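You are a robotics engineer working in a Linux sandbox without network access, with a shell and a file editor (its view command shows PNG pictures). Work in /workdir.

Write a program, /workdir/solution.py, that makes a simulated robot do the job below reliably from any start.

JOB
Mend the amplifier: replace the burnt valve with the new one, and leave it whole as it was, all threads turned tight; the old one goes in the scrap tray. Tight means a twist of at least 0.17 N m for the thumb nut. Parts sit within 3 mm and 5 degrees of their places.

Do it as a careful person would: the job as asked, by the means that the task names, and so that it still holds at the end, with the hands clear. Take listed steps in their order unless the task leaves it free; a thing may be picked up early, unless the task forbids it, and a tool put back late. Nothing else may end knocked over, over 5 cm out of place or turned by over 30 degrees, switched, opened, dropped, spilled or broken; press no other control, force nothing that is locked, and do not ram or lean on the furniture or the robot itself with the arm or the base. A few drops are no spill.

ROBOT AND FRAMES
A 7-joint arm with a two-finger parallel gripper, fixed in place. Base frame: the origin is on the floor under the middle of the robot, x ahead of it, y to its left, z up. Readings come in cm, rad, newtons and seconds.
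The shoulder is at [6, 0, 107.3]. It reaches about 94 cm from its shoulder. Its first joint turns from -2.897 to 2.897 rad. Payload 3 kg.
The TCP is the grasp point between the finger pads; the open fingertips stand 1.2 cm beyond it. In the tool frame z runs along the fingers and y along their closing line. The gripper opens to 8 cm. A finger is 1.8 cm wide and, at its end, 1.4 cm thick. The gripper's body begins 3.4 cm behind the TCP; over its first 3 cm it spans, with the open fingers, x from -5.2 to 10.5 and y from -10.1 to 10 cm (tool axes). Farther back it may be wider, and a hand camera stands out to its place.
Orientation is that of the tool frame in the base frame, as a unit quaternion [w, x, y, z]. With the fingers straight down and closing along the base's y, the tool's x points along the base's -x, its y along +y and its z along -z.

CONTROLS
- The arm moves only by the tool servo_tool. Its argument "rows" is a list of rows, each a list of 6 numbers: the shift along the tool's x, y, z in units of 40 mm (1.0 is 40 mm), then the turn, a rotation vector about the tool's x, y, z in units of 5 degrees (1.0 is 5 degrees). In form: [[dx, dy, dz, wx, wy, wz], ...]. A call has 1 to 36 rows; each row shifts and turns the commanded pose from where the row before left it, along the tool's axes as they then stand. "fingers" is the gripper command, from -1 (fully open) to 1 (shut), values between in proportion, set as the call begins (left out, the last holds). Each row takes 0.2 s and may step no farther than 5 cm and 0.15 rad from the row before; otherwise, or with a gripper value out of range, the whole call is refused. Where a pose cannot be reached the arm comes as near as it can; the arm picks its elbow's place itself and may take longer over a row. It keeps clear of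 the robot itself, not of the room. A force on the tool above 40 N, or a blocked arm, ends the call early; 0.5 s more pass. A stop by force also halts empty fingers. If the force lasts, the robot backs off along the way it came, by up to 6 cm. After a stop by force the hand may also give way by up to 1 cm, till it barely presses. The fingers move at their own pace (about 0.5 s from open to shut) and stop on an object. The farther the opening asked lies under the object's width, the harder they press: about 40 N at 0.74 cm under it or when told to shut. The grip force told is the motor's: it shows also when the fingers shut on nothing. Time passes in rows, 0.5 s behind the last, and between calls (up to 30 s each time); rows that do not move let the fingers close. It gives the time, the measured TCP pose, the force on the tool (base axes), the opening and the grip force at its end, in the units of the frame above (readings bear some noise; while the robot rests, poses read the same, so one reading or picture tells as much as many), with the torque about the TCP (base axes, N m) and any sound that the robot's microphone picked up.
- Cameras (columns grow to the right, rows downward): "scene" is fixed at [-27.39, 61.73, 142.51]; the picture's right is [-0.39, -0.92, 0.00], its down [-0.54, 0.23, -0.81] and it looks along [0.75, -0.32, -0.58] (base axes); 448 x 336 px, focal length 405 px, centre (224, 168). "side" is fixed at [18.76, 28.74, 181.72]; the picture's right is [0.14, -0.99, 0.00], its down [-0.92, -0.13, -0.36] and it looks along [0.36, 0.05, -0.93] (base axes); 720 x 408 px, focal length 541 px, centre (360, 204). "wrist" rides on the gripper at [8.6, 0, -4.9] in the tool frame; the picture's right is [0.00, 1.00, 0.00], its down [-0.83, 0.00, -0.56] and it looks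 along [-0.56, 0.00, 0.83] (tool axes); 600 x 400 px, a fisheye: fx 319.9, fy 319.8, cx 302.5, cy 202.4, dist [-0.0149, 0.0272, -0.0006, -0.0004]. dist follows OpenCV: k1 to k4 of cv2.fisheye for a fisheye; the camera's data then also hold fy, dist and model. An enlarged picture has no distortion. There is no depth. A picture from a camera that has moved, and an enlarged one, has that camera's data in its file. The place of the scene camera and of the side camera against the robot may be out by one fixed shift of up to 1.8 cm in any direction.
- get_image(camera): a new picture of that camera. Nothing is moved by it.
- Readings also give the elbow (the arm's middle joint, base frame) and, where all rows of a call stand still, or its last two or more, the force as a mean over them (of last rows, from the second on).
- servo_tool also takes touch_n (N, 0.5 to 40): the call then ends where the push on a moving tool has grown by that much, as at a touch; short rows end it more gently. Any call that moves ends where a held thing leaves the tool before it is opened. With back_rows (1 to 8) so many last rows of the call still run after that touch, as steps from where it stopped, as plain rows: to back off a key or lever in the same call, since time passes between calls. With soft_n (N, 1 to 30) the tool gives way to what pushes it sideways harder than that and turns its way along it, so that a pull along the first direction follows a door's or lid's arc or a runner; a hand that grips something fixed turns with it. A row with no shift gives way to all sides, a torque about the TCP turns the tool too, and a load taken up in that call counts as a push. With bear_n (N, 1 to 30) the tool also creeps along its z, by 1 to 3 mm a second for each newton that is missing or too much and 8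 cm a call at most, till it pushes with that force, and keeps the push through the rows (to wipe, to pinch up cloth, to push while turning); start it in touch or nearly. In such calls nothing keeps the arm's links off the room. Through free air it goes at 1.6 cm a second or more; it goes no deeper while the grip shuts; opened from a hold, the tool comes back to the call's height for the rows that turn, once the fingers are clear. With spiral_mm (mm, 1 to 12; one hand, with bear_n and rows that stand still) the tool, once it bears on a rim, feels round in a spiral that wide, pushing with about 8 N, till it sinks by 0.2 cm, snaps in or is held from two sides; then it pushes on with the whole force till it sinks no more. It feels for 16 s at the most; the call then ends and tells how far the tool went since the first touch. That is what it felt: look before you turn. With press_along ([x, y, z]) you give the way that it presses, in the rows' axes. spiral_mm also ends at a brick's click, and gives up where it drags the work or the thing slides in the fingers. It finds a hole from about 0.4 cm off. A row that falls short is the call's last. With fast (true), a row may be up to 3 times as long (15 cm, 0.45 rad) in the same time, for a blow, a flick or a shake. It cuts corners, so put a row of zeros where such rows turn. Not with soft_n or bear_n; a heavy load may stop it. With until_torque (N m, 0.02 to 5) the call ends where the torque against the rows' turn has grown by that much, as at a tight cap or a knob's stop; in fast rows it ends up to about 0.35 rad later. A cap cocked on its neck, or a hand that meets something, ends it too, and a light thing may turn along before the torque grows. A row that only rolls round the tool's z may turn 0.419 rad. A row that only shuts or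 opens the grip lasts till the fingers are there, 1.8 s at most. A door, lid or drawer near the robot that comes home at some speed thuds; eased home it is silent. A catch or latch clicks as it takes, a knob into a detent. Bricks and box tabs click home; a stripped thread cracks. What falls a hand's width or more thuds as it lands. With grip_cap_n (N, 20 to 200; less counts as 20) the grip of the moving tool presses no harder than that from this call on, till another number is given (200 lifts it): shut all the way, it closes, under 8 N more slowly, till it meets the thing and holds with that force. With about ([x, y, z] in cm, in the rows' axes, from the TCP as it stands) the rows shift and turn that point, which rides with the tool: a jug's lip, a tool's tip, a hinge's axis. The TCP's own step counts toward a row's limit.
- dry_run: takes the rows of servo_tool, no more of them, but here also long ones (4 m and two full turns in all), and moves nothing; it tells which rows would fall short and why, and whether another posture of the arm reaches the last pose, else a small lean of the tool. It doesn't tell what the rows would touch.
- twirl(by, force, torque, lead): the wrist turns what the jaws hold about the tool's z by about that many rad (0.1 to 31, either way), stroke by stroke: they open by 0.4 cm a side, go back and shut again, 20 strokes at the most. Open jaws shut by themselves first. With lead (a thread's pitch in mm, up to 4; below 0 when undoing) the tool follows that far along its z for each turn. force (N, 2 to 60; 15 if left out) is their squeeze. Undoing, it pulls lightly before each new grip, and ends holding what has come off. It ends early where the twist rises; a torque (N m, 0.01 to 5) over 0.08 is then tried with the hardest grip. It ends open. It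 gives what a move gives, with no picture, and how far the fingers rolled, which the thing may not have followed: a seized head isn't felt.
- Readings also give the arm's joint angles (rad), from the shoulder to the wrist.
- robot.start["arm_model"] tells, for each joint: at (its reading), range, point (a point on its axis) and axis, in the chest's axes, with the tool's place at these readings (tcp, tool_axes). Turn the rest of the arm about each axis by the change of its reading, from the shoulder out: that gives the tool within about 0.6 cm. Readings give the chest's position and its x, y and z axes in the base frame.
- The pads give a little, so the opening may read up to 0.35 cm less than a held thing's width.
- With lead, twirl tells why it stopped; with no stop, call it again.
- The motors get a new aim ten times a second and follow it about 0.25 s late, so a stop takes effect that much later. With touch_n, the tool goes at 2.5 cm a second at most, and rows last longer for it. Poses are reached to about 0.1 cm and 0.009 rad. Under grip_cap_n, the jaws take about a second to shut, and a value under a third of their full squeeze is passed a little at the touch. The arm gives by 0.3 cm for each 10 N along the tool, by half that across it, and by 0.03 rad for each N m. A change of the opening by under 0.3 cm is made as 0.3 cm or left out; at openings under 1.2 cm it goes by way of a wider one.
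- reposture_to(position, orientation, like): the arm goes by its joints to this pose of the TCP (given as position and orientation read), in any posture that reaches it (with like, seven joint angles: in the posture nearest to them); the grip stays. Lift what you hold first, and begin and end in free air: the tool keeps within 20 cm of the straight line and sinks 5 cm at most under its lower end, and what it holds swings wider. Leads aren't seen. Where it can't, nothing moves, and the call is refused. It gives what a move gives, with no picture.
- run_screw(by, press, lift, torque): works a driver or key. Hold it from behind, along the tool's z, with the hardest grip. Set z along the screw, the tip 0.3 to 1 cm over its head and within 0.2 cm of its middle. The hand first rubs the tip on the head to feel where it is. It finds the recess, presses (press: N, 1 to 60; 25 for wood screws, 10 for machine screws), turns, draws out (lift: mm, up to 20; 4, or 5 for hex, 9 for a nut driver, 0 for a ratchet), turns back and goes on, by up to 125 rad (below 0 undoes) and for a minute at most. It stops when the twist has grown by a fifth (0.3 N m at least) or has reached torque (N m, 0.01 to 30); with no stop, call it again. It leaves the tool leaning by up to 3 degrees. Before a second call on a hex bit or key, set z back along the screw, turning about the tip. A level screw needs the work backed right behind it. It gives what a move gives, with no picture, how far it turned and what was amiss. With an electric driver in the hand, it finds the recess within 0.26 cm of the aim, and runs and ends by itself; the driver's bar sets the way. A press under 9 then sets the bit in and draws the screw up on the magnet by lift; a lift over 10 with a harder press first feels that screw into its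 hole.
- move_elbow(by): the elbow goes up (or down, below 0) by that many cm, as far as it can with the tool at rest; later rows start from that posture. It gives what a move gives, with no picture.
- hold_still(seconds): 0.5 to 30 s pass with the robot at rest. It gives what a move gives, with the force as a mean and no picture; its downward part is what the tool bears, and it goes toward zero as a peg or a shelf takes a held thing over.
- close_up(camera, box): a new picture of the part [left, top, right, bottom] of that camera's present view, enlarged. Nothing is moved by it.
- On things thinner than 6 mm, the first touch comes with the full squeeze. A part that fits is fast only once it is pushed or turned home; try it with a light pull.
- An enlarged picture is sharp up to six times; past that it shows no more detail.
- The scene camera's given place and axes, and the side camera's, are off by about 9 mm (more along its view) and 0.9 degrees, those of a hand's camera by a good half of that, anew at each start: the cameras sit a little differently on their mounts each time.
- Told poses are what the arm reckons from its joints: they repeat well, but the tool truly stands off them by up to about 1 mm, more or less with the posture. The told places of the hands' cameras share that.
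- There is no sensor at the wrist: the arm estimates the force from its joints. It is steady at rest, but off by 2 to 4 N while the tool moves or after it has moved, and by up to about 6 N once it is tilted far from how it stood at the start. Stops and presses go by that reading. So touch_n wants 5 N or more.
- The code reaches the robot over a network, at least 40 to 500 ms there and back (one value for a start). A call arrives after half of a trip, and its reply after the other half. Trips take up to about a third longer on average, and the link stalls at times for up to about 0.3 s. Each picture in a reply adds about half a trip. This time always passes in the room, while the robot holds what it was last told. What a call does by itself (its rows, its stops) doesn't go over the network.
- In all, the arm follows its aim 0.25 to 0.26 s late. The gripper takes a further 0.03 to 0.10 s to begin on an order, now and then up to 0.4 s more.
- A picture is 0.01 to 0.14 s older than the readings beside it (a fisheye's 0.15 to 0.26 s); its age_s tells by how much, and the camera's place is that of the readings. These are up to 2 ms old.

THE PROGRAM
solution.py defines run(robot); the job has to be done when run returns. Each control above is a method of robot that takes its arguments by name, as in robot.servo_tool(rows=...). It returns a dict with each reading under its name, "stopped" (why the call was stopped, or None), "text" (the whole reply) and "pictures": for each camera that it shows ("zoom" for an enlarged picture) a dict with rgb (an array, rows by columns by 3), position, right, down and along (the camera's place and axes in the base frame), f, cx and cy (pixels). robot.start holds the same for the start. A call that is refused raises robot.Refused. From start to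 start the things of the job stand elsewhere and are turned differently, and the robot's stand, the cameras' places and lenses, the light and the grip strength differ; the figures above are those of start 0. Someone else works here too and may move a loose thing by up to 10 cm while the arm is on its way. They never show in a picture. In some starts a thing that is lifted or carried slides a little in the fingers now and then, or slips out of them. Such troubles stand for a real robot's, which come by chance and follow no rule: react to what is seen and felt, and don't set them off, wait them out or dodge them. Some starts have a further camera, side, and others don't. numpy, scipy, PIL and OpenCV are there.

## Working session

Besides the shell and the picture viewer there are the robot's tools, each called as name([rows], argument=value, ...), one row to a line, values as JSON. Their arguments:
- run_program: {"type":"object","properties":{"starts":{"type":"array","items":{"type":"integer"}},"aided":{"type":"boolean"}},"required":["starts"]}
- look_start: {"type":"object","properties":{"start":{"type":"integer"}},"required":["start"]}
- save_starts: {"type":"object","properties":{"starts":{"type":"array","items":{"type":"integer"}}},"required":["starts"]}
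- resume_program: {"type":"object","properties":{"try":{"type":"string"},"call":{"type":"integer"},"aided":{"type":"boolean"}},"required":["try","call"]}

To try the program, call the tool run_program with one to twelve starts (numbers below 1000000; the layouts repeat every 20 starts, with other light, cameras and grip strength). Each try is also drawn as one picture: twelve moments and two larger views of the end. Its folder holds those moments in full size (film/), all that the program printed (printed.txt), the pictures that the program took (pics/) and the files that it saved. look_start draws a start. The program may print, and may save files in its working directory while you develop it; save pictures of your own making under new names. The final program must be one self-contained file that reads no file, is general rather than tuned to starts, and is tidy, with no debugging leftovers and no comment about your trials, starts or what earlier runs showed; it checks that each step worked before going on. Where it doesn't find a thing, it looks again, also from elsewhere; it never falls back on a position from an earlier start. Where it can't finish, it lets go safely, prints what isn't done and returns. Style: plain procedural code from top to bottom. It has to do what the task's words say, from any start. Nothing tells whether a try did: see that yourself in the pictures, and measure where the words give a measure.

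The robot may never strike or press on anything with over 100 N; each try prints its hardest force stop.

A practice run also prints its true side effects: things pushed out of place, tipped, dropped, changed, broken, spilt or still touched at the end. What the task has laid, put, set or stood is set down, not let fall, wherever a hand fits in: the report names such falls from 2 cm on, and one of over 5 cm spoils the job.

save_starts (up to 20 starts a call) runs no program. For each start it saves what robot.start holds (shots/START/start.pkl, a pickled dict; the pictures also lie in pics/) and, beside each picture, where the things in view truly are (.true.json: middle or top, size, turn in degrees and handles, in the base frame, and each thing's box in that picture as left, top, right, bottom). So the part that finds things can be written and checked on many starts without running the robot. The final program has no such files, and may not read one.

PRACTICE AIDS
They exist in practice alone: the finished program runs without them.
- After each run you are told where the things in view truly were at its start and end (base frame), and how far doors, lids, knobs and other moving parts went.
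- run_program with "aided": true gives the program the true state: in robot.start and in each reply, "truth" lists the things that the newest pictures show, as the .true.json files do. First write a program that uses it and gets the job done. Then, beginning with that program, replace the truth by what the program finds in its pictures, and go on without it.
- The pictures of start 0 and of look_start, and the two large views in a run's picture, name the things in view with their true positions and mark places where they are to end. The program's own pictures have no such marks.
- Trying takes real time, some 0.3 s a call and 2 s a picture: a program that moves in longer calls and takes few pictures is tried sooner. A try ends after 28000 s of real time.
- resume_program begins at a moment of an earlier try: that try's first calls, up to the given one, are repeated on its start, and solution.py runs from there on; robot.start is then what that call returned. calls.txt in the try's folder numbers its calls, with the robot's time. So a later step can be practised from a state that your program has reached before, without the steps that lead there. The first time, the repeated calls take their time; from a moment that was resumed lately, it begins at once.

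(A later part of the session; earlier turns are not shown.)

```bash
cd /workdir && cat dev/src/40_look.py
```

```text
# ---------------------------------------------------------------- looking

def look():
    """The wrist camera's view, without the fingers."""
    rest()
    view = corrected(view_of(S.robot.get_image(camera="wrist")["pictures"]["wrist"]), S.frame, S.camera_error)
    for low, high in finger_boxes(S.width):
        hide(view, S.position + box_points(low - 0.1, high + 0.1) @ S.frame.T)
    return view


def without_others(view, *spared):
    """A view without the amplifier and the loose things that are known, except those named.
    A nut is hidden at any height, since the other one could be taken to hang in front of it."""
    for low, high in AMPLIFIER:
        hide(view, S.origin + box_points(low, high, 30.0) @ S.axes.T)
    for name, item in S.things.items():
        if name not in (*spared, "tray") and not item.astray:
            item = held_at(S.position, S.frame) if name == S.holding else item
            hide(view, points_of(item), 30.0 if item.sort is NUT else 0.1)
    return view


def look_from(options):
    """Look from the cheapest of these poses that has room."""
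    cloud = obstacles()
    pose = choose([pose for pose in options if not S.holding or has_room(held_at(pose.position, pose.frame), cloud)],
                  cloud, 1.5)
    if pose is None:
        raise Mishap("a place cannot be looked at")
    travel(pose.position, pose.frame)
    return look()


def viewpoint(spot, distance, heading, slant):
    """The pose from which the camera looks at a spot, slanted toward a heading."""
    frame = hand(heading, 0.6 * slant - 20 * DEG)
    position = spot - distance * hand(heading, slant)[:, 2] - frame @ S.camera
    return option(0.2 * distance + swing(position, frame), position, frame, S.width)


def look_down(spot, height):
    """Look from straight above a spot, from that height or as little higher as the hand needs."""
    return look_from([viewpoint(spot, height + more, heading, 0) for more in (0, 4, 9, 15) for heading in all_round(12)])


def look_at(name, item, distance, unlike=None):
    """Look at a thing with nothing in between: across it if it is long, and from elsewhere than an earlier view."""
    screen, options = obstacles(name) - item.position, []
    screen = screen[screen[:, 2] > 0.5]
    for heading, slant in itertools.product(all_round(12), np.array([0, 20, 40, 55]) * DEG):
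        way = hand(heading, slant)[:, 2]
        cost = 2 * slant + 4 * (2 - np.linalg.norm(np.cross(screen, way), axis=1).min(initial=2))
        if item.sort.half[0] > 4:
            cost += 10 * (way @ item.frame[:, 0]) ** 2
        if unlike is not None:
            cost += 60 * max(0, way @ unit(item.position - unlike.position) - 0.78)
        for more in (0, 4, 9):
            options.append(viewpoint(item.position, distance + more, heading, slant))
            options[-1].cost += cost
    return without_others(look_from(options), name)


def bar_in(view):
    """The likeliest pair of nuts on a red bar: how well they fit, and the middles of their tops."""
    spots = [part.mean(axis=0)[::-1] for part in blobs(view.colours["brass"] > 0.6, 6)[:25]]
    spots = [spot for spot in spots if ray(view, spot)[2] < -0.1]
    best = (0.0, None)
    for pair in itertools.combinations(spots, 2):
        under = [at_height(view, spot, view.position[2] - 1) for spot in pair]
        z = view.position[2] - 2 * STUD_U / apart(*under)
        if not 60 < z < 115:
            continue
        nuts = np.array([at_height(view, spot, z) for spot in pair]) + 0.4 * UP
        bar = thing(BAR, nuts.mean(axis=0) - 1.8 * UP, lying(heading_of(nuts[1] - nuts[0])))
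        fits = [fit_of([view], item, [0.7]) for item in [bar] + [thing(NUT, nut - NUT_HALF * UP, upright(0)) for nut in nuts]]
        if min(fits) > best[0]:
            best = (min(fits), nuts)
    return best


def set_bench(nuts):
    """Lay the bench axes through the nuts' tops; the amplifier's back is its side away from the robot."""
    S.origin = nuts.mean(axis=0) - NUT_TOP * UP
    S.back = heading_of(nuts[1] - nuts[0]) + math.pi / 2
    if level(S.back) @ (S.origin - S.shoulder) < 0:
        S.back += math.pi
    S.axes = turn((S.back - math.pi / 2) * UP)


def find_amplifier():
    """Take a hint from the first pictures, or look round for one, and confirm it from above."""
    home, height = S.position.copy(), S.position[2]
    hints = sorted((bar_in(view_of(picture)) for picture in S.robot.start["pictures"].values()),
                   key=lambda hint: -hint[0])
    for bearing in [None] * len(hints) + [0, 40, -40, 80, -80]:
        if bearing is None:
            fit, nuts = hints.pop(0)
        else:
            go(S.shoulder + turn(bearing * DEG * UP) @ (home - S.shoulder), hand(bearing * DEG))
            fit, nuts = bar_in(look())
        if fit < 0.25:
            continue
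        set_bench(nuts)
        over = bench(0, -8, 36)
        if not move(np.array([*over[:2], max(height, over[2])]), hand(S.back)) or not move(over):
            continue
        fit, nuts = bar_in(look())
        if fit > 0.45:
            set_bench(nuts)
            return
    raise Mishap("the amplifier was not found")


def nut_hole(view, top):
    """The middle of the hole in a nut whose top is about at that place; None if no hole shows."""
    for _ in range(2):
        near = top + square(0.65, 0.025)
        cool, radius = sample(view, "cool", near), apart(near, top)
        if np.isnan(cool).any():
            return None
        weight = ramp(cool - np.median(cool[(radius > 0.55) & (radius < 0.65)]), 0.2, 0.5) * (radius < 0.6)
        if weight.sum() < 100:
            return None
        top = np.tensordot(weight, near) / weight.sum()
    return top


def fit_camera(sightings, nut_height=None):
    """Work out how the wrist camera sits and where the nuts are, from sightings of their holes."""
    def nuts_of(x):
        return np.column_stack([x[6:10].reshape(2, 2), [x[10]] * 2])

    def misfit(x):
        nuts = nuts_of(x)
        off = [x[:3] / 0.8, x[3:6] / 0.01, [(apart(*nuts) - 2 * STUD_U) / 0.05]]
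        if nut_height is not None:
            off.append([(x[10] - nut_height) / 0.02])
        for view, frame, side, pixel in sightings:
            view = corrected(view, frame, x[:6])
            off.append(np.cross(ray(view, pixel), nuts[side] - 0.1 * UP - view.position) / 0.04)
        return np.concatenate(off)

    start = [*S.camera_error, *bench(-STUD_U, 0, 0)[:2], *bench(STUD_U, 0, NUT_TOP)]
    x = least_squares(misfit, start, loss="soft_l1", x_scale=[1] * 3 + [0.05] * 3 + [1] * 5).x
    S.camera_error = x[:6]
    set_bench(nuts_of(x))
    dbg("camera", len(sightings), x[:3].round(2), (x[3:6] / DEG).round(2), "rms", misfit(x)[8:].std().round(2) * 0.04, "origin", S.origin.round(2), "back", round(S.back / DEG, 2))


def calibrate():
    """Sight the nuts from all round, and feel the bar for its height."""
    sightings = []
    for place, heading, pitch in (((0, -1, 26), 0, 0), ((-3.4, 0, 27), -90, 0), ((-6, 0, 24), -60, 20),
                                  ((4, -1, 23), 30, 20), ((3.4, 0, 27), 90, 0), ((0, 0, 26), 150, 0),
                                  ((-3, 0, 27), 90, -25), ((2, 0, 21), 90, 0)):
        position, frame = bench(*place), hand(S.back + heading * DEG, pitch * DEG)
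        if not reachable(position, frame):
            continue
        go(position, frame)
        view = look()
        as_told = corrected(view, S.frame, -S.camera_error)
        for side, u in enumerate((-STUD_U, STUD_U)):
            nut = match([view], NUT, bench(u, 0, NUT_TOP - NUT_HALF), 90 * DEG, 2.5)
            hole = nut_hole(view, nut.position + NUT_HALF * UP) if nut.fit > 0.45 else None
            if hole is not None:
                sightings.append((as_told, S.frame, side, project(view, hole)))
        if len(sightings) > 2:
            fit_camera(sightings)
    if len(sightings) < 8:
        raise Mishap("the nuts were not seen well enough")
    fingers(0)
    go(bench(0, 0, BAR_TOP + 2.4))
    if feel(bench(0, 0, BAR_TOP + 0.4), S.origin[2] + BAR_TOP + 1.2):
        rest()
        fit_camera(sightings, S.position[2] - 1.2 - BAR_TOP + NUT_TOP)
    rise(5)
    fingers(8)


def from_edge(points):
    """How far points lie behind the table's front edge."""
    return on_bench(points)[..., 1] - S.front


def over_table(points):
    """Whether points lie over the part of the table that has been mapped."""
    u, v, _ = np.moveaxis(on_bench(points), -1, 0)
    return (v > S.front) & (v < 16) & (u > -60) & (u < WALL_U - 2)


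def at_rest(views, sort, near, reach, floor, dip, allowed=over_table):
    """The best match for a thing that rests with this dip on a floor of this height."""
    height = S.origin[2] + floor + depth_of(sort, lying(0, dip * DEG))
    return match(views, sort, np.array([*near[:2], height]), dip * DEG, reach, allowed)


def map_table(views):
    """Find the table's front edge, and return the places that something covers, be it a small brass part."""
    cells = np.array([[bench(u, v, 0.1) for v in range(-35, 17)] for u in range(-60, 51)])
    woods = np.array([sample(view, "wood", cells) for view in views])
    share = (woods > 0.5).sum(axis=(0, 1)) / np.maximum(np.isfinite(woods).sum(axis=(0, 1)), 1)
    S.front = on_bench(cells[0, 1 + np.argmax(share[2:25] - share[:23])])[1]
    covered = ndimage.binary_opening(np.isfinite(woods).any(axis=0) & ~(woods > 0.5).any(axis=0), np.ones((2, 2)))
    patches = cells[:, :, None] + square(0.4, 0.2).reshape(-1, 3) + 0.5 * UP
    for view in views:
        covered |= (sample(view, "brass", patches) > 0.5).mean(axis=-1) > 0.25
    return cells[covered & over_table(cells) & (from_edge(cells) > 1.5)]


def survey():
    """Map the table: its extent, the loose things of the job, and whatever else stands on it."""
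    S.fixtures = S.origin + np.vstack([box_points(*box) for box in AMPLIFIER] + [BEHIND]) @ S.axes.T
    S.things = {"bar": seated_bar()}
    for side, word in ((-1, "left"), (1, "right")):
        S.things[word + " nut"] = seated_nut(side)
        S.things[word + " valve"] = seated_valve(NEW_VALVE, side)
    views = []
    for u in (0, 22, -22, -38):
        options = [viewpoint(bench(u, -16, 0), 36, heading, 0) for heading in all_round(12)]
        for pose in options:
            pose.cost = abs(wrap(heading_of(-pose.frame[:, 0]) - S.back))
        view = look_from(options)
        if not views:
            before = np.array([bench(u, v, 0) for u in range(-20, 21) for v in range(-17, -8)])
            S.wood = [np.nanmedian(sample(view, colour, before)) for colour in ("warm", "cool")]
            view = look()
        views.append(without_others(view))
    others = map_table(views)
    for name in ("tray", "holder", "new valve"):
        matches = [at_rest([view], FORMS[name][0], view.position, 24, 0, 0) for view in views]
        item = max(matches, key=lambda item: item.fit)
        dbg("survey", name, on_bench(item.position).round(1), round(item.fit, 2))
        item.astray = item.fit < 0.45
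        S.things[name] = item
    for item in S.things.values():
        others = others[(abs((others - item.position) @ item.frame) > item.sort.half + 3.5).any(axis=1)]
    others = others[cKDTree(S.fixtures).query(others)[0] > 3.5]
    S.clutter = cKDTree(others[:, :2])
    S.fixtures = np.vstack([S.fixtures, others + 2 * UP, others + 4.5 * UP])
    dbg("clutter", len(others), on_bench(others)[:, 0].max(initial=-99).round(), "front", S.front)


def likeliest(views, name, near, reach, refuted):
    """The place and the way of lying that fit the views best; the plain ways are tried first."""
    def allowed(places):
        flat = places[..., :2]
        free = over_table(places) & (S.clutter.query(flat)[0] > 2)
        if floor > 1:
            free &= cKDTree(cloud[abs(cloud[:, 2] - S.origin[2] - floor) < 1.1, :2]).query(flat)[0] < sort.half[0] + 1
        return free & np.all([np.linalg.norm(places - wrong, axis=-1) > 2 for wrong in refuted], axis=0)

    sort, cloud, found = FORMS[name][0], obstacles(name), []
    for form, floor in [(form, floor) for floor in sort.lies for form in FORMS[name] if floor in form.lies]:
        found += [at_rest(views, form, near, reach, floor, dip, allowed) for dip in form.lies[floor]]
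        best = max(found, key=lambda item: item.sharp_fit)
        if best.fit > sort.least_fit + 0.22:
            break
    return best


def sight(name, guess, refuted, *earlier):
    """Look closely from two sides at where a thing is thought to be; the thing, or None if it is not there.
    After setbacks the hand stays farther off, where it casts less shadow."""
    sort = FORMS[name][0]
    distance = 15 + 1.2 * sort.half.max() + 5 * (name == "holder") + 3 * (S.setbacks % 4)
    for _ in range(3):
        views = [look_at(name, guess, distance)]
        views += [look_at(name, guess, distance, views[0]), *earlier]
        item = likeliest(views, name, guess.position, 7, refuted)
        if len(sort.lies) > 1 and item.fit > 0.3:
            freed = settle(views, item, [0, 1, 2] if stands(item) else [0, 1, 2, 3, 4])
            item = freed if freed.sharp_fit > item.sharp_fit + 0.06 and underside(freed) > -0.05 else item
        dbg("sight", name, on_bench(item.position).round(2), (np.array(angles_of(item.frame)) / DEG - [S.back / DEG - 90, 0]).round(1), round(item.fit, 2), round(item.sharp_fit, 2), truth(name))
        if item.fit < 0.35:
            break
        if np.linalg.norm(item.position - guess.position) < 3:
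            if item.fit < sort.least_fit:
                break
            return settle(views[:1], item, [0, 1] if stands(item) else [0, 1, 3])
        guess = S.things[name] = item
    return None


def locate(name):
    """Find a loose thing, where it last was or anywhere else on the table or the amplifier."""
    last, refuted = S.things[name], []
    item = None if last.astray else sight(name, last, refuted)
    spots = [last.position] + [bench(u, v, 0) for u, v in ((0, -10), (-24, -4), (24, -4), (0, 4), (-38, -2), (36, -2))]
    while item is None and spots:
        spot = np.array([*spots.pop(0)[:2], S.origin[2]])
        view = without_others(look_down(spot, 34), name)
        guess = likeliest([view], name, spot, 20, refuted)
        dbg("search", name, on_bench(guess.position).round(1), (np.array(angles_of(guess.frame)) / DEG - [S.back / DEG - 90, 0]).round(), round(guess.fit, 2), truth(name))
        if guess.fit > 0.3:
            S.things[name] = guess
            item = sight(name, guess, refuted, view)
            refuted.append(guess.position)
    if item is None:
        S.things[name] = thing(last.sort, last.position, last.frame, astray=True)
        raise Mishap(f"the {name} was not found")
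    if name == "bar" and item.frame[:, 0] @ last.frame[:, 0] < 0:
        item.frame = item.frame * [-1, -1, 1]
    S.things[name] = item
    return item
```

```bash
cd /workdir && cat dev/src/50_handle.py
```

```text
# ---------------------------------------------------------------- taking and putting

LOW_PITCHES = (-48, 27)  # the most that the hand can lean, in degrees, with its fingertips at the table
PRESS_LEANS = [*itertools.product((0, 10, 20, 30, 45, -15, -30, -45), [0]), *itertools.product((0, 15, -45), (20, -20))]


def must_choose(options, *spared):
    pose = choose(options, obstacles(*spared))
    if pose is None:
        raise Mishap("the hand has no room")
    return pose


def still_there(name):
    """Check from where the hand hovers, if it can be seen from there, that a loose thing has not been moved."""
    values = contrasts([without_others(look(), name)], S.things[name], [0.35])
    dbg("still there", name, round(np.isfinite(values).mean(), 2), round(np.nansum(values) / (1 + np.isfinite(values).sum()), 2))
    if np.isfinite(values).mean() > 0.4 and np.nanmean(values) < 0.22:
        S.things[name].astray = True
        raise Mishap(f"the {name} is no longer where it was")


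def reach_for(pose, name=None):
    """Bring the open fingers down round a thing; a named one is looked at once more on the way."""
    fingers(pose.width)
    travel(pose.position + 4.5 * UP, pose.frame)
    if name:
        still_there(name)
    if feel(pose.position, step=0.3):
        raise Mishap("the fingers met something on their way down")


def grip(name):
    """Shut the fingers on a thing, which has to prove as wide as it should be."""
    item = S.things[name]
    fingers(0)
    if not -0.55 < S.width - 2 * item.sort.half[1] < 0.2:
        raise Mishap(f"the {name} is not between the fingers")
    S.holding, S.grip = name, seen_from(S, item)


def release(width):
    S.things[S.holding] = held_at(S.position, S.frame)
    fingers(width)


def pick_up(name, pose):
    """Take a thing and lift it. Gripped one way and then across, a round one comes to the fingers' middle."""
    reach_for(pose, name)
    grip(name)
    if pose.across is not None:
        centre = S.position.copy()
        release(pose.width - 1)
        go(centre, pose.across)
        grip(name)
        S.grip.position[0] = 0.0
    rise(3)


def ease():
    """Take the push off the tool after it has borne on something."""
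    for _ in range(4):
        rest()
        if S.force[2] < 4:
            break
        servo([[*(0.01 * S.force[2] * S.frame[2]), 0, 0, 0]])
    aim_at_reading()


def set_down(pose):
    """Lower the held thing to a pose, or till it is borne, and let go of it."""
    if not feel(pose.position + 1.2 * UP, step=0.35):
        feel(pose.position - 1.0 * UP, pose.position[2])
    if S.position[2] > pose.position[2] + 4:
        raise Mishap(f"the {S.holding} did not come to rest where it should")
    release(pose.width)
    rise(4)


# ---------------------------------------------------------------- grips

def off_centre(item, along):
    """The cost of taking a thing away from its best place."""
    return abs(along) * (3.0 if item.sort is NUT else 0.4)


def grasps(item, headings, pitches, rolls=(0,), places=(0,)):
    """Grips across a thing that lies, with the fingertips above its underside. The first of each list is
    the best; headings count from the thing's own, so at 0 the camera looks toward a valve's pins."""
    heading, dip = angles_of(item.frame)
    base = lying(heading, 0 if item.sort is NUT else dip)
    depth, options = depth_of(item.sort, base.T @ item.frame), []
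    extras = (0, 0.45) if depth > 1.5 else (0,)
    for heading, pitch, roll, along, extra, spare in itertools.product(headings, pitches, rolls, places, extras, (2, 1)):
        spin, width = turn([roll * DEG, 0, 0]), 2 * item.sort.half[1] + spare
        frame = spin @ hand(heading, pitch * DEG)
        raised = max(0.15, extent(-UP, frame, finger_boxes(width)) + 0.2 - depth) + extra
        if raised < 2.2 - depth or item.sort is NUT:
            offset = along * level(heading if item.sort is NUT else 0) + raised * UP
            position, frame = item.position + base @ spin @ offset, base @ frame
            cost = 0.04 * abs(pitch - pitches[0]) + 0.05 * abs(roll) + off_centre(item, along - places[0]) + extra
            options.append(option(cost - 0.5 * spare + 0.1 * swing(position, frame), position, frame, width))
    return options


def headings_for(item):
    return all_round() if stands(item) else (0, math.pi)


def any_grasp(name, item, plain=False):
    """A grip that is good enough to take a lying thing elsewhere; a plain one has room to spare."""
    pitches, places = (0, -15, 15, -30, 25, 35, -45, 45, -60), item.sort.places
    rolls = (0, 12, -12) if item.sort.outline is valve_outline else (0,)
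    if plain:
        pitches = (0,) if underside(item) < 1.5 else (0, -30, 35)
        places = (0,) if item.sort is NUT else places
    return choose(grasps(item, headings_for(item), pitches, rolls, places), around(name, item), 0.34 if plain else 0.3)


def turning_grasp(name, item):
    """A leaning grip after which the wrist can bring a nut a quarter turn nearer to standing on its collar."""
    if item.sort is not NUT:
        return None
    tilt = math.pi / 2 - angles_of(item.frame)[1]
    return choose([pose for pose in grasps(item, headings_for(item), LOW_PITCHES)
                   if abs(laying(seen_from(pose, item))[1]) < tilt - 1], around(name, item))


def cross_turn(pose, cloud):
    """The hand's frame a quarter turn on, if it has room to go there; else None."""
    off = split(pose.position, pose.frame)[1] - easy_heading(pose.position)
    for way in (-1, 1) if off > 0 else (1, -1):
        frames = [turn(way * angle * DEG * UP) @ pose.frame for angle in (22, 45, 68, 90)]
        if all(clearance(pose.position, frame, pose.width - 1, cloud) > 0.3 for frame in frames):
            return frames[-1] if reachable(pose.position, frames[-1], cloud) else None
    return None


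def top_grasp(name, item, height):
    """A grip from straight above on a round thing that stands, with a second one across if there is room."""
    position, cloud = item.position + height * UP, obstacles(name)
    poses = usable([option(0.3 * swing(position, hand(heading)), position, hand(heading), 2 * item.sort.half[1] + 2.2)
                    for heading in all_round()], cloud)
    first = None
    for pose in poses:
        pose.across, first = cross_turn(pose, cloud), first or pose
        if pose.across is not None:
            return pose
    return first


# ---------------------------------------------------------------- making room

def laying(held):
    """The hand's pitch for laying down a thing that is held so, and the tilt from upright that it will rest at."""
    choices = []
    for tilt in np.array((0, 90, -90, 180) if held.sort is NUT else (90, -90)) * DEG:
        wish = wrap(held.lean + tilt)
        pitch = np.clip(wish, *np.array(LOW_PITCHES) * DEG)
        choices.append((max(abs(wish - pitch), 20 * DEG), pitch, tilt))
    return min(choices, key=lambda choice: choice[0])[1:]


def put_by(name):
    """Whether a thing has to wait while others are carried about."""
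    return name != "new valve" and "new valve" not in S.fitted


def in_porch(points):
    """Whether points lie right in front of the amplifier, where what slips would land."""
    u, v, _ = np.moveaxis(on_bench(points), -1, 0)
    return (abs(u) < 19) & (v < 0)


def park(suits):
    """Put the held thing down on a free part of the table, if possible one that suits it."""
    name, sort, cloud = S.holding, S.grip.sort, obstacles()
    pitch, tilt = laying(S.grip)
    low = cKDTree(cloud[cloud[:, 2] < S.origin[2] + 6, :2])
    spots = np.array([bench(u, v, 0) for u in range(-40, 40, 2) for v in range(-21, 12)])
    options = []
    for heading in all_round(12):
        frame = hand(heading, pitch)
        load, resting = held_at(0 * UP, frame), lying(heading, math.pi / 2 - tilt)
        height = max(-points_of(load)[:, 2].min(), extent(-UP, frame, finger_boxes(S.width)) + 0.2)
        feet = spots[:, None] + box_points(-sort.half, sort.half, 3.0) @ resting.T
        room = np.minimum(low.query(feet[..., :2])[0], 0.8 * from_edge(feet)).min(axis=1)
        costs = 20 / room.clip(0.1, 8) + 0.08 * apart(spots, S.position)
        if put_by(name):
            costs += 0.3 * np.maximum(0, 14 - apart(feet, S.things["holder"].position).min(axis=1))
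            costs += 6 * in_porch(feet).any(axis=1)
        costs[room < 2.0] = np.inf
        for _ in range(25):
            best = costs.argmin()
            if np.isfinite(costs[best]):
                position = spots[best] - load.position * [1, 1, 0] + height * UP
                options.append(option(costs[best] + 0.3 * swing(position, frame), position, frame, S.width + 1.5))
                options[-1].laid = thing(sort, spots[best] + depth_of(sort, resting) * UP, resting)
            costs[apart(spots, spots[best]) < 2.5] = np.inf
    pose = (next((pose for pose in itertools.islice(usable(options, cloud), 80) if suits(pose.laid)), None)
            or must_choose(options))
    dbg("park", name, on_bench(pose.position).round(1), round(pitch / DEG), round(tilt / DEG))
    travel(pose.position + 5 * UP, pose.frame)
    set_down(pose)
    S.things[name].frame = pose.laid.frame


def presses(name):
    """The poses in which shut fingertips can bear on top of a thing, the plainest first."""
    item = S.things[name]
    base = lying(angles_of(item.frame)[0])
    local, options = item.sort.points @ item.frame.T @ base, []
    for heading, (pitch, roll), along in itertools.product(all_round(), PRESS_LEANS, item.sort.places):
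        frame = hand(heading, pitch * DEG, roll * DEG)
        offset = along * ((0.6 if pitch else 1.25) * level(heading) if item.sort is NUT else base[:, 0])
        top = item.position + offset + local[abs(local[:, 0] - along) < 1.1, 2].max() * UP
        position = top - frame @ ([0.8, 1.3, 1.2] * np.sign(-frame[2].round(3)))
        cost = 0.1 * abs(pitch) + 0.2 * abs(roll) + off_centre(item, along) + 0.5 * abs(frame[:, 0] @ base[:, 1])
        cost += 0.1 * swing(position, frame)
        for aside in (0, 1.3, -1.3) if item.sort is NUT and not roll else (0,):
            options.append(option(cost + 2 * abs(aside), position + aside * frame[:, 1], frame, 0))
    return usable(options, around(name, item))


def stroke_for(name, poses, shift, longest):
    """Where the fingertips start to move a thing part of a shift, and how far they go; None without room for that.
    Under them a valve slides along its length, but rolls across it, half as far as they do."""
    item = S.things[name]
    cloud, across = around(name, item), item.frame[:, 1]
    rolled = across * (shift @ across) * (item.sort.outline is valve_outline)
    share = 1 / max(1, np.linalg.norm(shift + rolled) / longest, np.linalg.norm(rolled) / 1.8)
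    stroke = share * (shift + rolled)
    for pose in poses:
        start = pose.position - share * rolled / 2 * (pose.frame[2, 2] < -0.999)
        if all(choose([option(0, start + s * (stroke - 0.3 * UP), pose.frame, 0)], cloud) for s in (1, 0, 0.5)):
            return option(0, start, pose.frame, 0), stroke
    return None


def shifts_from(name):
    """The straight shifts that a thing has room for, the shortest first, and those that take it over an edge."""
    item, cloud = S.things[name], obstacles(name)
    floor, base = S.origin[2] + underside(item), lying(angles_of(item.frame)[0])
    walls, ground = cloud[cloud[:, 2] > floor + 0.4], cKDTree(cloud[abs(cloud[:, 2] - floor) < 0.5, :2])
    room, shifts, falls = min(room_for(item, walls) - 0.15, 0.4), [], []
    for way in [level(heading) for heading in all_round(16)] + [*base.T[:2], *-base.T[:2]] * (not stands(item)):
        for length in range(1, 15):
            moved = thing(item.sort, item.position + length * way, item.frame)
            if room_for(moved, walls) < room or from_edge(points_of(moved)).min() < 1.0:
                break
            if underside(item) > 1.5 and ground.query(moved.position[:2])[0] > 0.5:
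                falls.append(length * way)
                break
            shifts.append(length * way)
    return [sorted(found, key=lambda shift: np.linalg.norm(shift @ base * [1, 1.3, 0])) for found in (shifts, falls)]


def way_out(name):
    """The start and the stroke of a nudge toward the nearest place where a hemmed-in thing can be gripped.
    If no straight way leads there, it goes off what it lies on, or else any way that is open."""
    item, poses = S.things[name], list(itertools.islice(presses(name), 60))
    shifts, falls = shifts_from(name)
    goals = (shift for shift in shifts if any_grasp(name, thing(item.sort, item.position + shift, item.frame), True))
    first, again = itertools.tee(goals)
    chances = sorted(shifts, key=lambda shift: -np.linalg.norm(shift) * S.dice.uniform(0.3, 1))
    for tried, longest in ((first, 5), (again, 2), (falls, 5), (falls, 2), (chances, 5), (chances, 2)):
        for shift in tried if poses else ():
            found = stroke_for(name, poses, shift, longest)
            if found:
                dbg("nudge", name, (shift @ S.axes).round(1), (found[1] @ S.axes).round(1), (found[0].frame[:, 2] @ S.axes).round(2), tried is falls, tried is chances)
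                return found
    raise Mishap(f"the {name} cannot be got at")


def nudge(name, pose, stroke):
    """Move a thing under a light press of the fingertips."""
    travel(pose.position + 4.5 * UP, pose.frame)
    still_there(name)
    fingers(0)
    go(pose.position + 1.0 * UP, step=1.0)
    if not feel(pose.position - 0.5 * UP, pose.position[2], step=0.08):
        S.things[name].astray = True
        rise(3)
        raise Mishap(f"the fingertips do not meet the {name}")
    move(S.aim[0] + stroke, step=0.15, loaded=True, bear_n=5, press_along=[float(x) for x in -S.frame[2]])
    aim_at_reading()
    go(S.aim[0] + 0.6 * UP, step=0.1)
    rise(3)
    fingers(8)


def tipping(name, item):
    """The start and the stroke with which slanted fingertips pull a bar on its edge over by its upper corner."""
    if item.sort is not BAR_ON_EDGE or underside(item) > 0.3:
        return None
    cloud = obstacles(name)
    for way in sorted((item.frame[:, 1], -item.frame[:, 1]), key=lambda way: -way @ S.axes[:, 1]):
        frame = hand(heading_of(-way), 20 * DEG)
        position = item.position + 0.5 * way + item.sort.half[2] * UP - 1.2 * frame[:, 2]
        fallen = thing(BAR, item.position + 1.9 * way - 0.7 * UP, item.frame)
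        if (room_for(fallen, cloud) > 0.5 and from_edge(fallen.position) > 3
                and clearance(position + 1.8 * way - 1.4 * UP, frame, 0, cloud) > 0.3):
            pose = choose([option(0, position, frame, 0)], cloud)
            if pose is not None:
                return pose, 1.8 * way
    return None


def take_anyhow(name):
    """Pick up a lying thing with whatever grip there is room for, or else tip it over or shift it to more room."""
    item = S.things[name]
    push = tipping(name, item)
    pose = None if push else turning_grasp(name, item) or any_grasp(name, item)
    return pick_up(name, pose) if pose else nudge(name, *(push or way_out(name)))


def lay_ready(name, grasp_for, take=take_anyhow):
    """Get a thing, held or loose, to rest so that grasp_for has a grip for it, and return that grip."""
    for _ in range(14):
        parking = bool(S.holding)
        if parking:
            park(lambda item: tipping(name, item) or grasp_for(name, item) or turning_grasp(name, item))
        pose = grasp_for(name, locate(name))
        if pose is None:
            take(name)
        elif put_by(name) and in_porch(S.things[name].position) and not parking:
            pick_up(name, pose)
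        else:
            return pose
    raise Mishap(f"the {name} cannot be brought to a free place")
```

```bash
cd /workdir && cat dev/src/60_fasten.py dev/src/70_valves.py dev/src/80_job.py
```

```text
# ---------------------------------------------------------------- the nuts

def stud(side, z):
    return bench(side * STUD_U, 0, z)


def nut_name(side):
    return "left nut" if side < 0 else "right nut"


def nut_grasp(name, nut):
    """The centring grip for a nut that stands on its collar on the table."""
    pose = top_grasp(name, nut, NUT_HALF + 0.15) if on_its_foot(nut) and underside(nut) < 0.25 else None
    return pose if pose and pose.across is not None else None


def twirl(**options):
    take_reading(S.robot.twirl(**options))
    aim_at_reading()


def feel_studs():
    """Grip each nut two ways: the hand gives toward the stud, which tells where that stands."""
    tops = []
    for side in (-1, 1):
        top = stud(side, NUT_TOP)
        fingers(4.5)
        for angle in (-45, 45, -45):
            frame = hand(easy_heading(top) + angle * DEG)
            if apart(S.position, top) > 1:
                reach_for(option(0, top + 0.15 * UP, frame, 4.5))
            else:
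                go(top + 0.15 * UP, frame)
            grip(nut_name(side))
            rest()
            top = top + S.frame[:, 1] * ((S.position - top) @ S.frame[:, 1]) * [1, 1, 0]
            dbg("stud", side, on_bench(top).round(3))
            fingers(4.5)
        tops.append(top)
        rise(3)
    set_bench(np.array(tops))


def unscrew(name, top):
    frame = hand(easy_heading(top))
    reach_for(option(0, top + 0.15 * UP, frame, 4.0))
    for height in (0.35, 0.55, 0.55, 0.55, 0.55, 0.55, 0.55):
        twirl(by=-31, force=20, lead=-1.0)
        if "come off" in S.stopped:
            break
        go(top + height * UP, frame)
    else:
        raise Mishap(f"the {name} does not come off")
    grip(name)
    S.grip = gripped(NUT, (NUT_HALF + 0.15) * UP, 0.0)
    S.fitted.discard(name)
    rise(2)


def take_nut(name):
    """Take up a loose nut, which may have fallen back on a stud."""
    for side in (-1, 1):
        if np.linalg.norm(S.things[name].position - stud(side, NUT_TOP)) < 1.2:
            return unscrew(name, stud(side, THREAD_TOP + 2 * NUT_HALF))
    return take_anyhow(name)


def take_nut_off(side):
    name = nut_name(side)
    if name in S.fitted:
        unscrew(name, stud(side, NUT_TOP))
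    return lay_ready(name, nut_grasp, take_nut)


def lower_onto(seat, frame, complaint):
    """Lower the held thing over a stud or two, feeling round for them if it comes to rest too high."""
    travel(seat + 3 * UP, frame)
    feel(seat - 0.3 * UP, seat[2])
    if S.position[2] > seat[2] + 0.3:
        servo([STILL] * 4, bear_n=10, spiral_mm=4)
        ease()
        if S.position[2] > seat[2] + 0.45:
            raise Mishap(complaint)


def put_nut_on(side):
    """Set a nut on its stud and run it down till it bears on the bar."""
    name = nut_name(side)
    pick_up(name, take_nut_off(side))
    frame = hand(easy_heading(stud(side, 0)))
    lower_onto(stud(side, THREAD_TOP + NUT_HALF) - frame @ S.grip.position, frame,
               f"the {name} does not go on its stud")
    release(3.4)
    S.fitted.add(name)
    S.things[name] = seated_nut(side)
    for height in (0.45, 0.25, 0.15, 0.15, 0.15):
        twirl(by=25, force=40, lead=1.0, torque=0.25)
        if "rose" in S.stopped:
            break
        go(stud(side, NUT_TOP + height), frame)
    else:
        raise Mishap(f"the {name} does not take its thread")
    fingers(4.0)
    rise(3)


def twists(top, headings, free=0.0):
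    """Turn the hand step by step; the twist after each step, less what the wrist reads when it is free."""
    found = []
    for heading in headings:
        move(top, hand(heading), loaded=True)
        found.append(S.reading["moment"][2] - free)
        if S.holding and found[-1] > FIRM_TWIST:
            break
    return np.array(found)


def tighten(side):
    """Turn a nut with the hardest grip till the twist is firm or the pads keep riding over its knurl."""
    name, top = nut_name(side), stud(side, NUT_TOP + 0.12)
    headings = easy_heading(top) + np.arange(50, -50, -5) * DEG
    reach_for(option(0, top, hand(headings[0]), 4.0))
    free = twists(top, headings[1:13]).mean()
    for _ in range(12):
        go(top, hand(headings[0]))
        grip(name)
        last = twists(top, headings[1:], free)[-12:]
        dbg("twist", side, round(free, 2), (100 * last).round().astype(int))
        fingers(4.0)
        if last[-1] > FIRM_TWIST or (last.mean() > 0.1 and (last > TIGHT_TWIST + 0.04).sum() > 1):
            rise(3)
            return
    raise Mishap(f"the {name} does not get tight")


# ---------------------------------------------------------------- the bar

def bar_grasp(name, bar):
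    """The grip from above on the middle of the bar, if that lies flat on the table."""
    if bar.position[2] > S.origin[2] + BAR_HALF + 0.25:
        return None
    return choose(grasps(bar, (0, math.pi), [0]), obstacles(name), 0.4)


def take_bar_off():
    if "bar" in S.fitted:
        S.things["bar"] = seated_bar()
        reach_for(must_choose(grasps(seated_bar(), (0, math.pi), [0]), "bar", "left valve", "right valve"))
        grip("bar")
        S.fitted.remove("bar")
        go(S.aim[0] + 3.5 * UP, step=0.5)
    return lay_ready("bar", bar_grasp)


def put_bar_on():
    """Put the bar back over its studs, the same way round as it was."""
    pick_up("bar", take_bar_off())
    middle = seated_bar().position
    frames = sorted((hand(S.back + way * math.pi / 2) for way in (1, -1)),
                    key=lambda frame: -(frame @ S.grip.frame[:, 0]) @ S.axes[:, 0])
    frame = frames[0] if reachable(middle + UP, frames[0]) else frames[1]
    lower_onto(middle - frame @ S.grip.position, frame, "the bar does not go on its studs")
    release(4.5)
    S.fitted.add("bar")
    S.things["bar"] = seated_bar()
    rise(4)


# ---------------------------------------------------------------- the old valve

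def check_grip():
    """Look at the held valve; if it has swung round between the pads, note that and start afresh."""
    view, held = look(), S.grip
    fits = {}
    for angle in np.arange(-70, 71, 2) * DEG:
        S.grip = gripped(held.sort, turn([0, angle, 0]) @ held.position, held.lean + angle)
        fits[angle] = (fit_of([view], held_at(S.position, S.frame), (0.3, 0.12)), S.grip)
    angle = max(fits, key=lambda angle: fits[angle][0])
    swung = abs(angle) > 17 * DEG and fits[angle][0] > fits[0][0] + 0.2
    dbg("grip check", round(angle / DEG), round(fits[angle][0], 2), round(fits[0][0], 2))
    S.grip = fits[angle][1] if swung else held
    if swung:
        raise Mishap(f"the {S.holding} has swung round in the fingers")


def find_burnt_valve():
    """The burnt valve is the one with the darker glass."""
    view = look_down(bench(0, 0, VALVE_TOP), 18)
    shades = {side: np.nanmedian(sample(view, "dark", bench(side * SOCKET_U, 0, VALVE_TOP - 0.4) + square(0.7, 0.1)))
              for side in (-1, 1)}
    dbg("shades", shades)
    if not abs(shades[1] - shades[-1]) > 0.3:
        raise Mishap("the burnt valve cannot be told from the good one")
    S.side = max(shades, key=shades.get)
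    del S.things["left valve" if S.side < 0 else "right valve"]
    S.things["old valve"] = seated_valve(OLD_VALVE, S.side)
    S.fitted.add("old valve")


def pull_old_valve():
    """Grip it where it stands, from the front and leaning, so that the wrist can lay it down afterwards."""
    name = "old valve"
    options = [option(0.1 * (45 - pitch) + 0.5 * height, S.things[name].position + height * UP,
                      hand(S.back + aside * DEG, pitch * DEG), 4.2)
               for pitch in (45, 40, 35, 30, 25) for aside in range(-60, 61, 10) for height in (2.35, 2.85, 3.25)]
    reach_for(must_choose(options, name))
    grip(name)
    S.fitted.discard(name)
    go(S.aim[0] + 2.5 * UP, step=0.3)


def tray_layings(tray):
    """Poses that lay the held valve in the tray, level or with its pins a little down."""
    options, cloud = [], obstacles()
    for heading, dip, along in itertools.product(all_round(), (2, 10, 16, 22, 28, 36, 44), (-3, -1.5, 0, 1.5, 3)):
        frame = hand(heading, S.grip.lean - math.copysign(90 - dip, S.grip.lean) * DEG)
        height = TRAY_FLOOR - TRAY.half[2] + depth_of(OLD_VALVE, frame @ S.grip.frame)
        position = tray.position + along * tray.frame[:, 0] + height * UP - frame @ S.grip.position
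        room = room_for(held_at(position, frame), cloud)
        if room > 0.8:
            options.append(option(0.1 * dip + 1.5 / room, position, frame, 4.2))
    return options


def in_tray(item):
    tray = S.things["tray"]
    inside = (abs((points_of(item) - tray.position) @ tray.frame) < TRAY.half + 0.2)[:, :2].all()
    return inside and underside(item) < TRAY_FLOOR + 0.6


def scrap_old_valve():
    """Lay the burnt valve in the tray; if it slips, it is taken up again from wherever it has landed."""
    name = "old valve"
    tray = locate("tray")
    for _ in range(12):
        pose = choose(tray_layings(tray), obstacles()) if S.holding else None
        if pose is not None:
            travel(pose.position + 5 * UP, pose.frame)
            check_grip()
            still_there("tray")
            set_down(pose)
            S.scrapped = True
        elif S.holding:
            park(lambda valve: any_grasp(name, valve, True))
        elif name in S.fitted or stands(locate(name)):
            pull_old_valve()
        elif in_tray(S.things[name]) and (S.scrapped or S.setbacks > 2):
            return
        else:
            S.scrapped = False
            take_anyhow(name)
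    raise Mishap("the old valve does not stay in the tray")


# ---------------------------------------------------------------- the new valve

def in_holder():
    """The new valve as it stands in the holder."""
    return thing(NEW_VALVE, S.things["holder"].position + (HOLDER_TOP / 2 + VALVE_FOOT) * UP, upright(S.back))


def standing_poses(held):
    """The poses in which the hand can stand a valve that is held so in the holder, the best first."""
    options = []
    for heading in all_round(36):
        frame = hand(heading, held.lean)
        position = in_holder().position - frame @ held.position
        options.append(option(0.3 * swing(position, frame), position, frame, 5.0))
    return usable(options, obstacles("new valve"))


def lifting_leans():
    """The heading and the pitches at which a lying valve can be gripped to end upright in the holder."""
    valve = thing(NEW_VALVE, bench(0, 0, BASE_RADIUS))
    for heading, pitches in ((math.pi, (-45, -48, -41)), (0, (25, 20))):
        helds = [seen_from(grasps(valve, [heading], [pitch], [0], [-2.0])[0], valve) for pitch in pitches]
        pitches = [pitch for pitch, held in zip(pitches, helds) if list(itertools.islice(standing_poses(held), 2, 3))]
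        if pitches:
            return [heading], pitches
    raise Mishap("the hand has no room at the holder")


def lifting_grasp(name, valve):
    """A leaning grip on a valve that lies on the table, from which the wrist can stand it up."""
    if valve.position[2] > S.origin[2] + BASE_RADIUS + 0.3:
        return None
    return choose(grasps(valve, *S.lifting_leans, [0], (-2.0, -2.6)), obstacles(name), 0.4)


def put_in_holder():
    """Stand the held new valve in the holder, trying round about if its pins miss the hole."""
    pose = next(standing_poses(S.grip), None)
    if pose is None:
        raise Mishap("the hand has no room at the holder")
    travel(pose.position + 4 * UP, pose.frame)
    check_grip()
    still_there("holder")
    ahead = heading_of(np.cross(pose.frame[:, 1], UP))
    for offset in [0 * UP] + [r * level(ahead + a * DEG) for r in (0.25, 0.5) for a in (0, 180, 60, 240, 120, 300)]:
        go(pose.position + offset + 2.2 * UP, step=1.0)
        if not feel(pose.position + offset - 0.8 * UP, pose.position[2]):
            break
        if S.position[2] < pose.position[2] + 0.8:
            release(pose.width)
            rise(5)
            return
        rise(0.7)
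    S.things["holder"].astray = True
    raise Mishap("the new valve does not go into the holder")


def stand_new_valve():
    """Stand the new valve up in the holder, unless it stands; where there is no room for that, shift it first."""
    name = "new valve"
    if S.holding and (S.things["holder"].astray or abs(S.grip.lean) > 10 * DEG):
        park(lambda valve: lifting_grasp(name, valve))
    if not S.holding:
        if on_its_foot(S.things[name]) and on_its_foot(locate(name)):
            return
        locate("holder")
        S.lifting_leans = lifting_leans()
        pose = lay_ready(name, lifting_grasp)
        S.things[name].frame = lying(angles_of(S.things[name].frame)[0], -VALVE_SLOPE)
        pick_up(name, pose)
    put_in_holder()
    if not on_its_foot(locate(name)):
        raise Mishap("the new valve does not stand")


def find_holes(sunk):
    """Turn the held valve under a light push till its pins sink in; a twist against it may mean that they have."""
    first = S.frame
    for _ in range(24):
        if S.position[2] < sunk or turn_between(first, S.frame)[2] > 60 * DEG:
            break
        servo([[0, 0, 0, 0, 0, 0.15]] * 12, bear_n=5, until_torque=0.15)
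        if S.stopped and S.position[2] > sunk:
            servo([STILL] * 4, bear_n=12)
    if S.position[2] > sunk:
        ease()
        raise Mishap("the new valve's pins do not find their holes")


def push_home():
    """Push the held valve down till it snaps in, rocking it a little if it sticks."""
    S.heard = ""
    for rock in (0, 0.1, 0.15, 0.2):
        servo([[0, 0, 0, 0, 0, rock * way] for way in (-1, -1, 1, 1, 1, -1, 0, 0, 0, 0)], bear_n=30)
        if "snap" in S.heard:
            break
    ease()
    if "snap" not in S.heard:
        raise Mishap("the new valve does not snap home")


def plug_new_valve():
    name = "new valve"
    stand_new_valve()
    pose = top_grasp(name, S.things[name], 2.65)
    if pose is None:
        raise Mishap("the hand has no room at the new valve")
    pick_up(name, pose)
    frame = hand(S.back + S.side * math.pi / 2 + 25 * DEG)
    seat = seated_valve(NEW_VALVE, S.side).position - frame @ S.grip.position
    travel(seat + 3 * UP, frame)
    check_grip()
    feel(seat - 0.2 * UP, seat[2] + 1.05)
    if S.position[2] > seat[2] + 2:
        raise Mishap("the new valve does not come down on its socket")
    find_holes(max(seat[2], S.position[2] - 1.3) + 0.6)
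    push_home()
    release(4.6)
    S.fitted.add(name)
    S.things[name] = seated_valve(NEW_VALVE, S.side)
    rise(5)


# ---------------------------------------------------------------- the job

def check_whole():
    """Look the amplifier over: bar and nuts have to show where they belong."""
    above = look_down(bench(0, 0, NUT_TOP), 20)
    for name in ("bar", "left nut", "right nut"):
        item = S.things[name]
        dbg("whole", name, round(fit_of([above], item, [0.4]), 2))
        if fit_of([above], item, [0.4]) < 0.35 and fit_of([look_at(name, item, 20, above)], item, [0.4]) < 0.35:
            raise Mishap(f"the {name} does not show in its place")


def carry_out(step, *arguments):
    """Do a step, and after a mishap get clear and do it again; False if it cannot be finished."""
    for setbacks in range(14):
        S.setbacks = min(max(0, setbacks - 1), 6)
        dbg("=== step", step.__name__, arguments)
        try:
            step(*arguments)
            return True
        except (Mishap, S.robot.Refused) as mishap:
            print("Setback:", mishap)
            dbg("!!! mishap", mishap)
            get_clear()
    return False


def get_clear():
    try:
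        if not S.holding:
            fingers(max(S.width, 4.5))
        move(S.aim[0] + 3 * UP, step=1.0)
    except (Mishap, S.robot.Refused) as mishap:
        print("Setback:", mishap)


def let_go():
    """Put down what is still held, on a free spot or else straight below, and take the hand away."""
    if S.holding and S.setbacks < 3:
        park(lambda item: True)
    elif S.holding:
        feel(np.array([*S.position[:2], S.origin[2]]), step=0.3)
        release(S.width + 1.5)
    rise(6)


STEPS = [("find the amplifier", find_amplifier),
         ("measure where the amplifier stands", calibrate),
         ("map the table", survey),
         ("stand the new valve in its holder", stand_new_valve),
         ("feel where the studs are", feel_studs),
         ("take off the left nut", take_nut_off, -1),
         ("take off the right nut", take_nut_off, 1),
         ("take off the bar", take_bar_off),
         ("find the burnt valve", find_burnt_valve),
         ("lay the burnt valve in the scrap tray", scrap_old_valve),
         ("plug in the new valve", plug_new_valve),
         ("put the bar back", put_bar_on),
         ("put the left nut back", put_nut_on, -1),
         ("put the right nut back", put_nut_on, 1),
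         ("tighten the left nut", tighten, -1),
         ("tighten the right nut", tighten, 1),
         ("see that the burnt valve is still in the tray", scrap_old_valve),
         ("look the amplifier over", check_whole)]


def run(robot):
    S.robot, S.holding, S.heard, S.scrapped = robot, None, "", False
    S.dice = np.random.default_rng(0)
    S.wood, S.camera_error = (0.25, -0.45), np.zeros(6)
    S.lifting_leans = ([math.pi], [-45])
    S.fitted = {"left nut", "right nut", "bar"}
    take_reading(robot.start)
    aim_at_reading()
    read_arm_model(robot.start)
    S.camera = (np.array(robot.start["pictures"]["wrist"]["position"]) - S.position) @ S.frame
    for done, (_, step, *arguments) in enumerate(STEPS):
        if not carry_out(step, *arguments):
            carry_out(let_go)
            print("Not done:", "; ".join(words for words, *_ in STEPS[done:]))
            return
    print("The amplifier is mended.")
```

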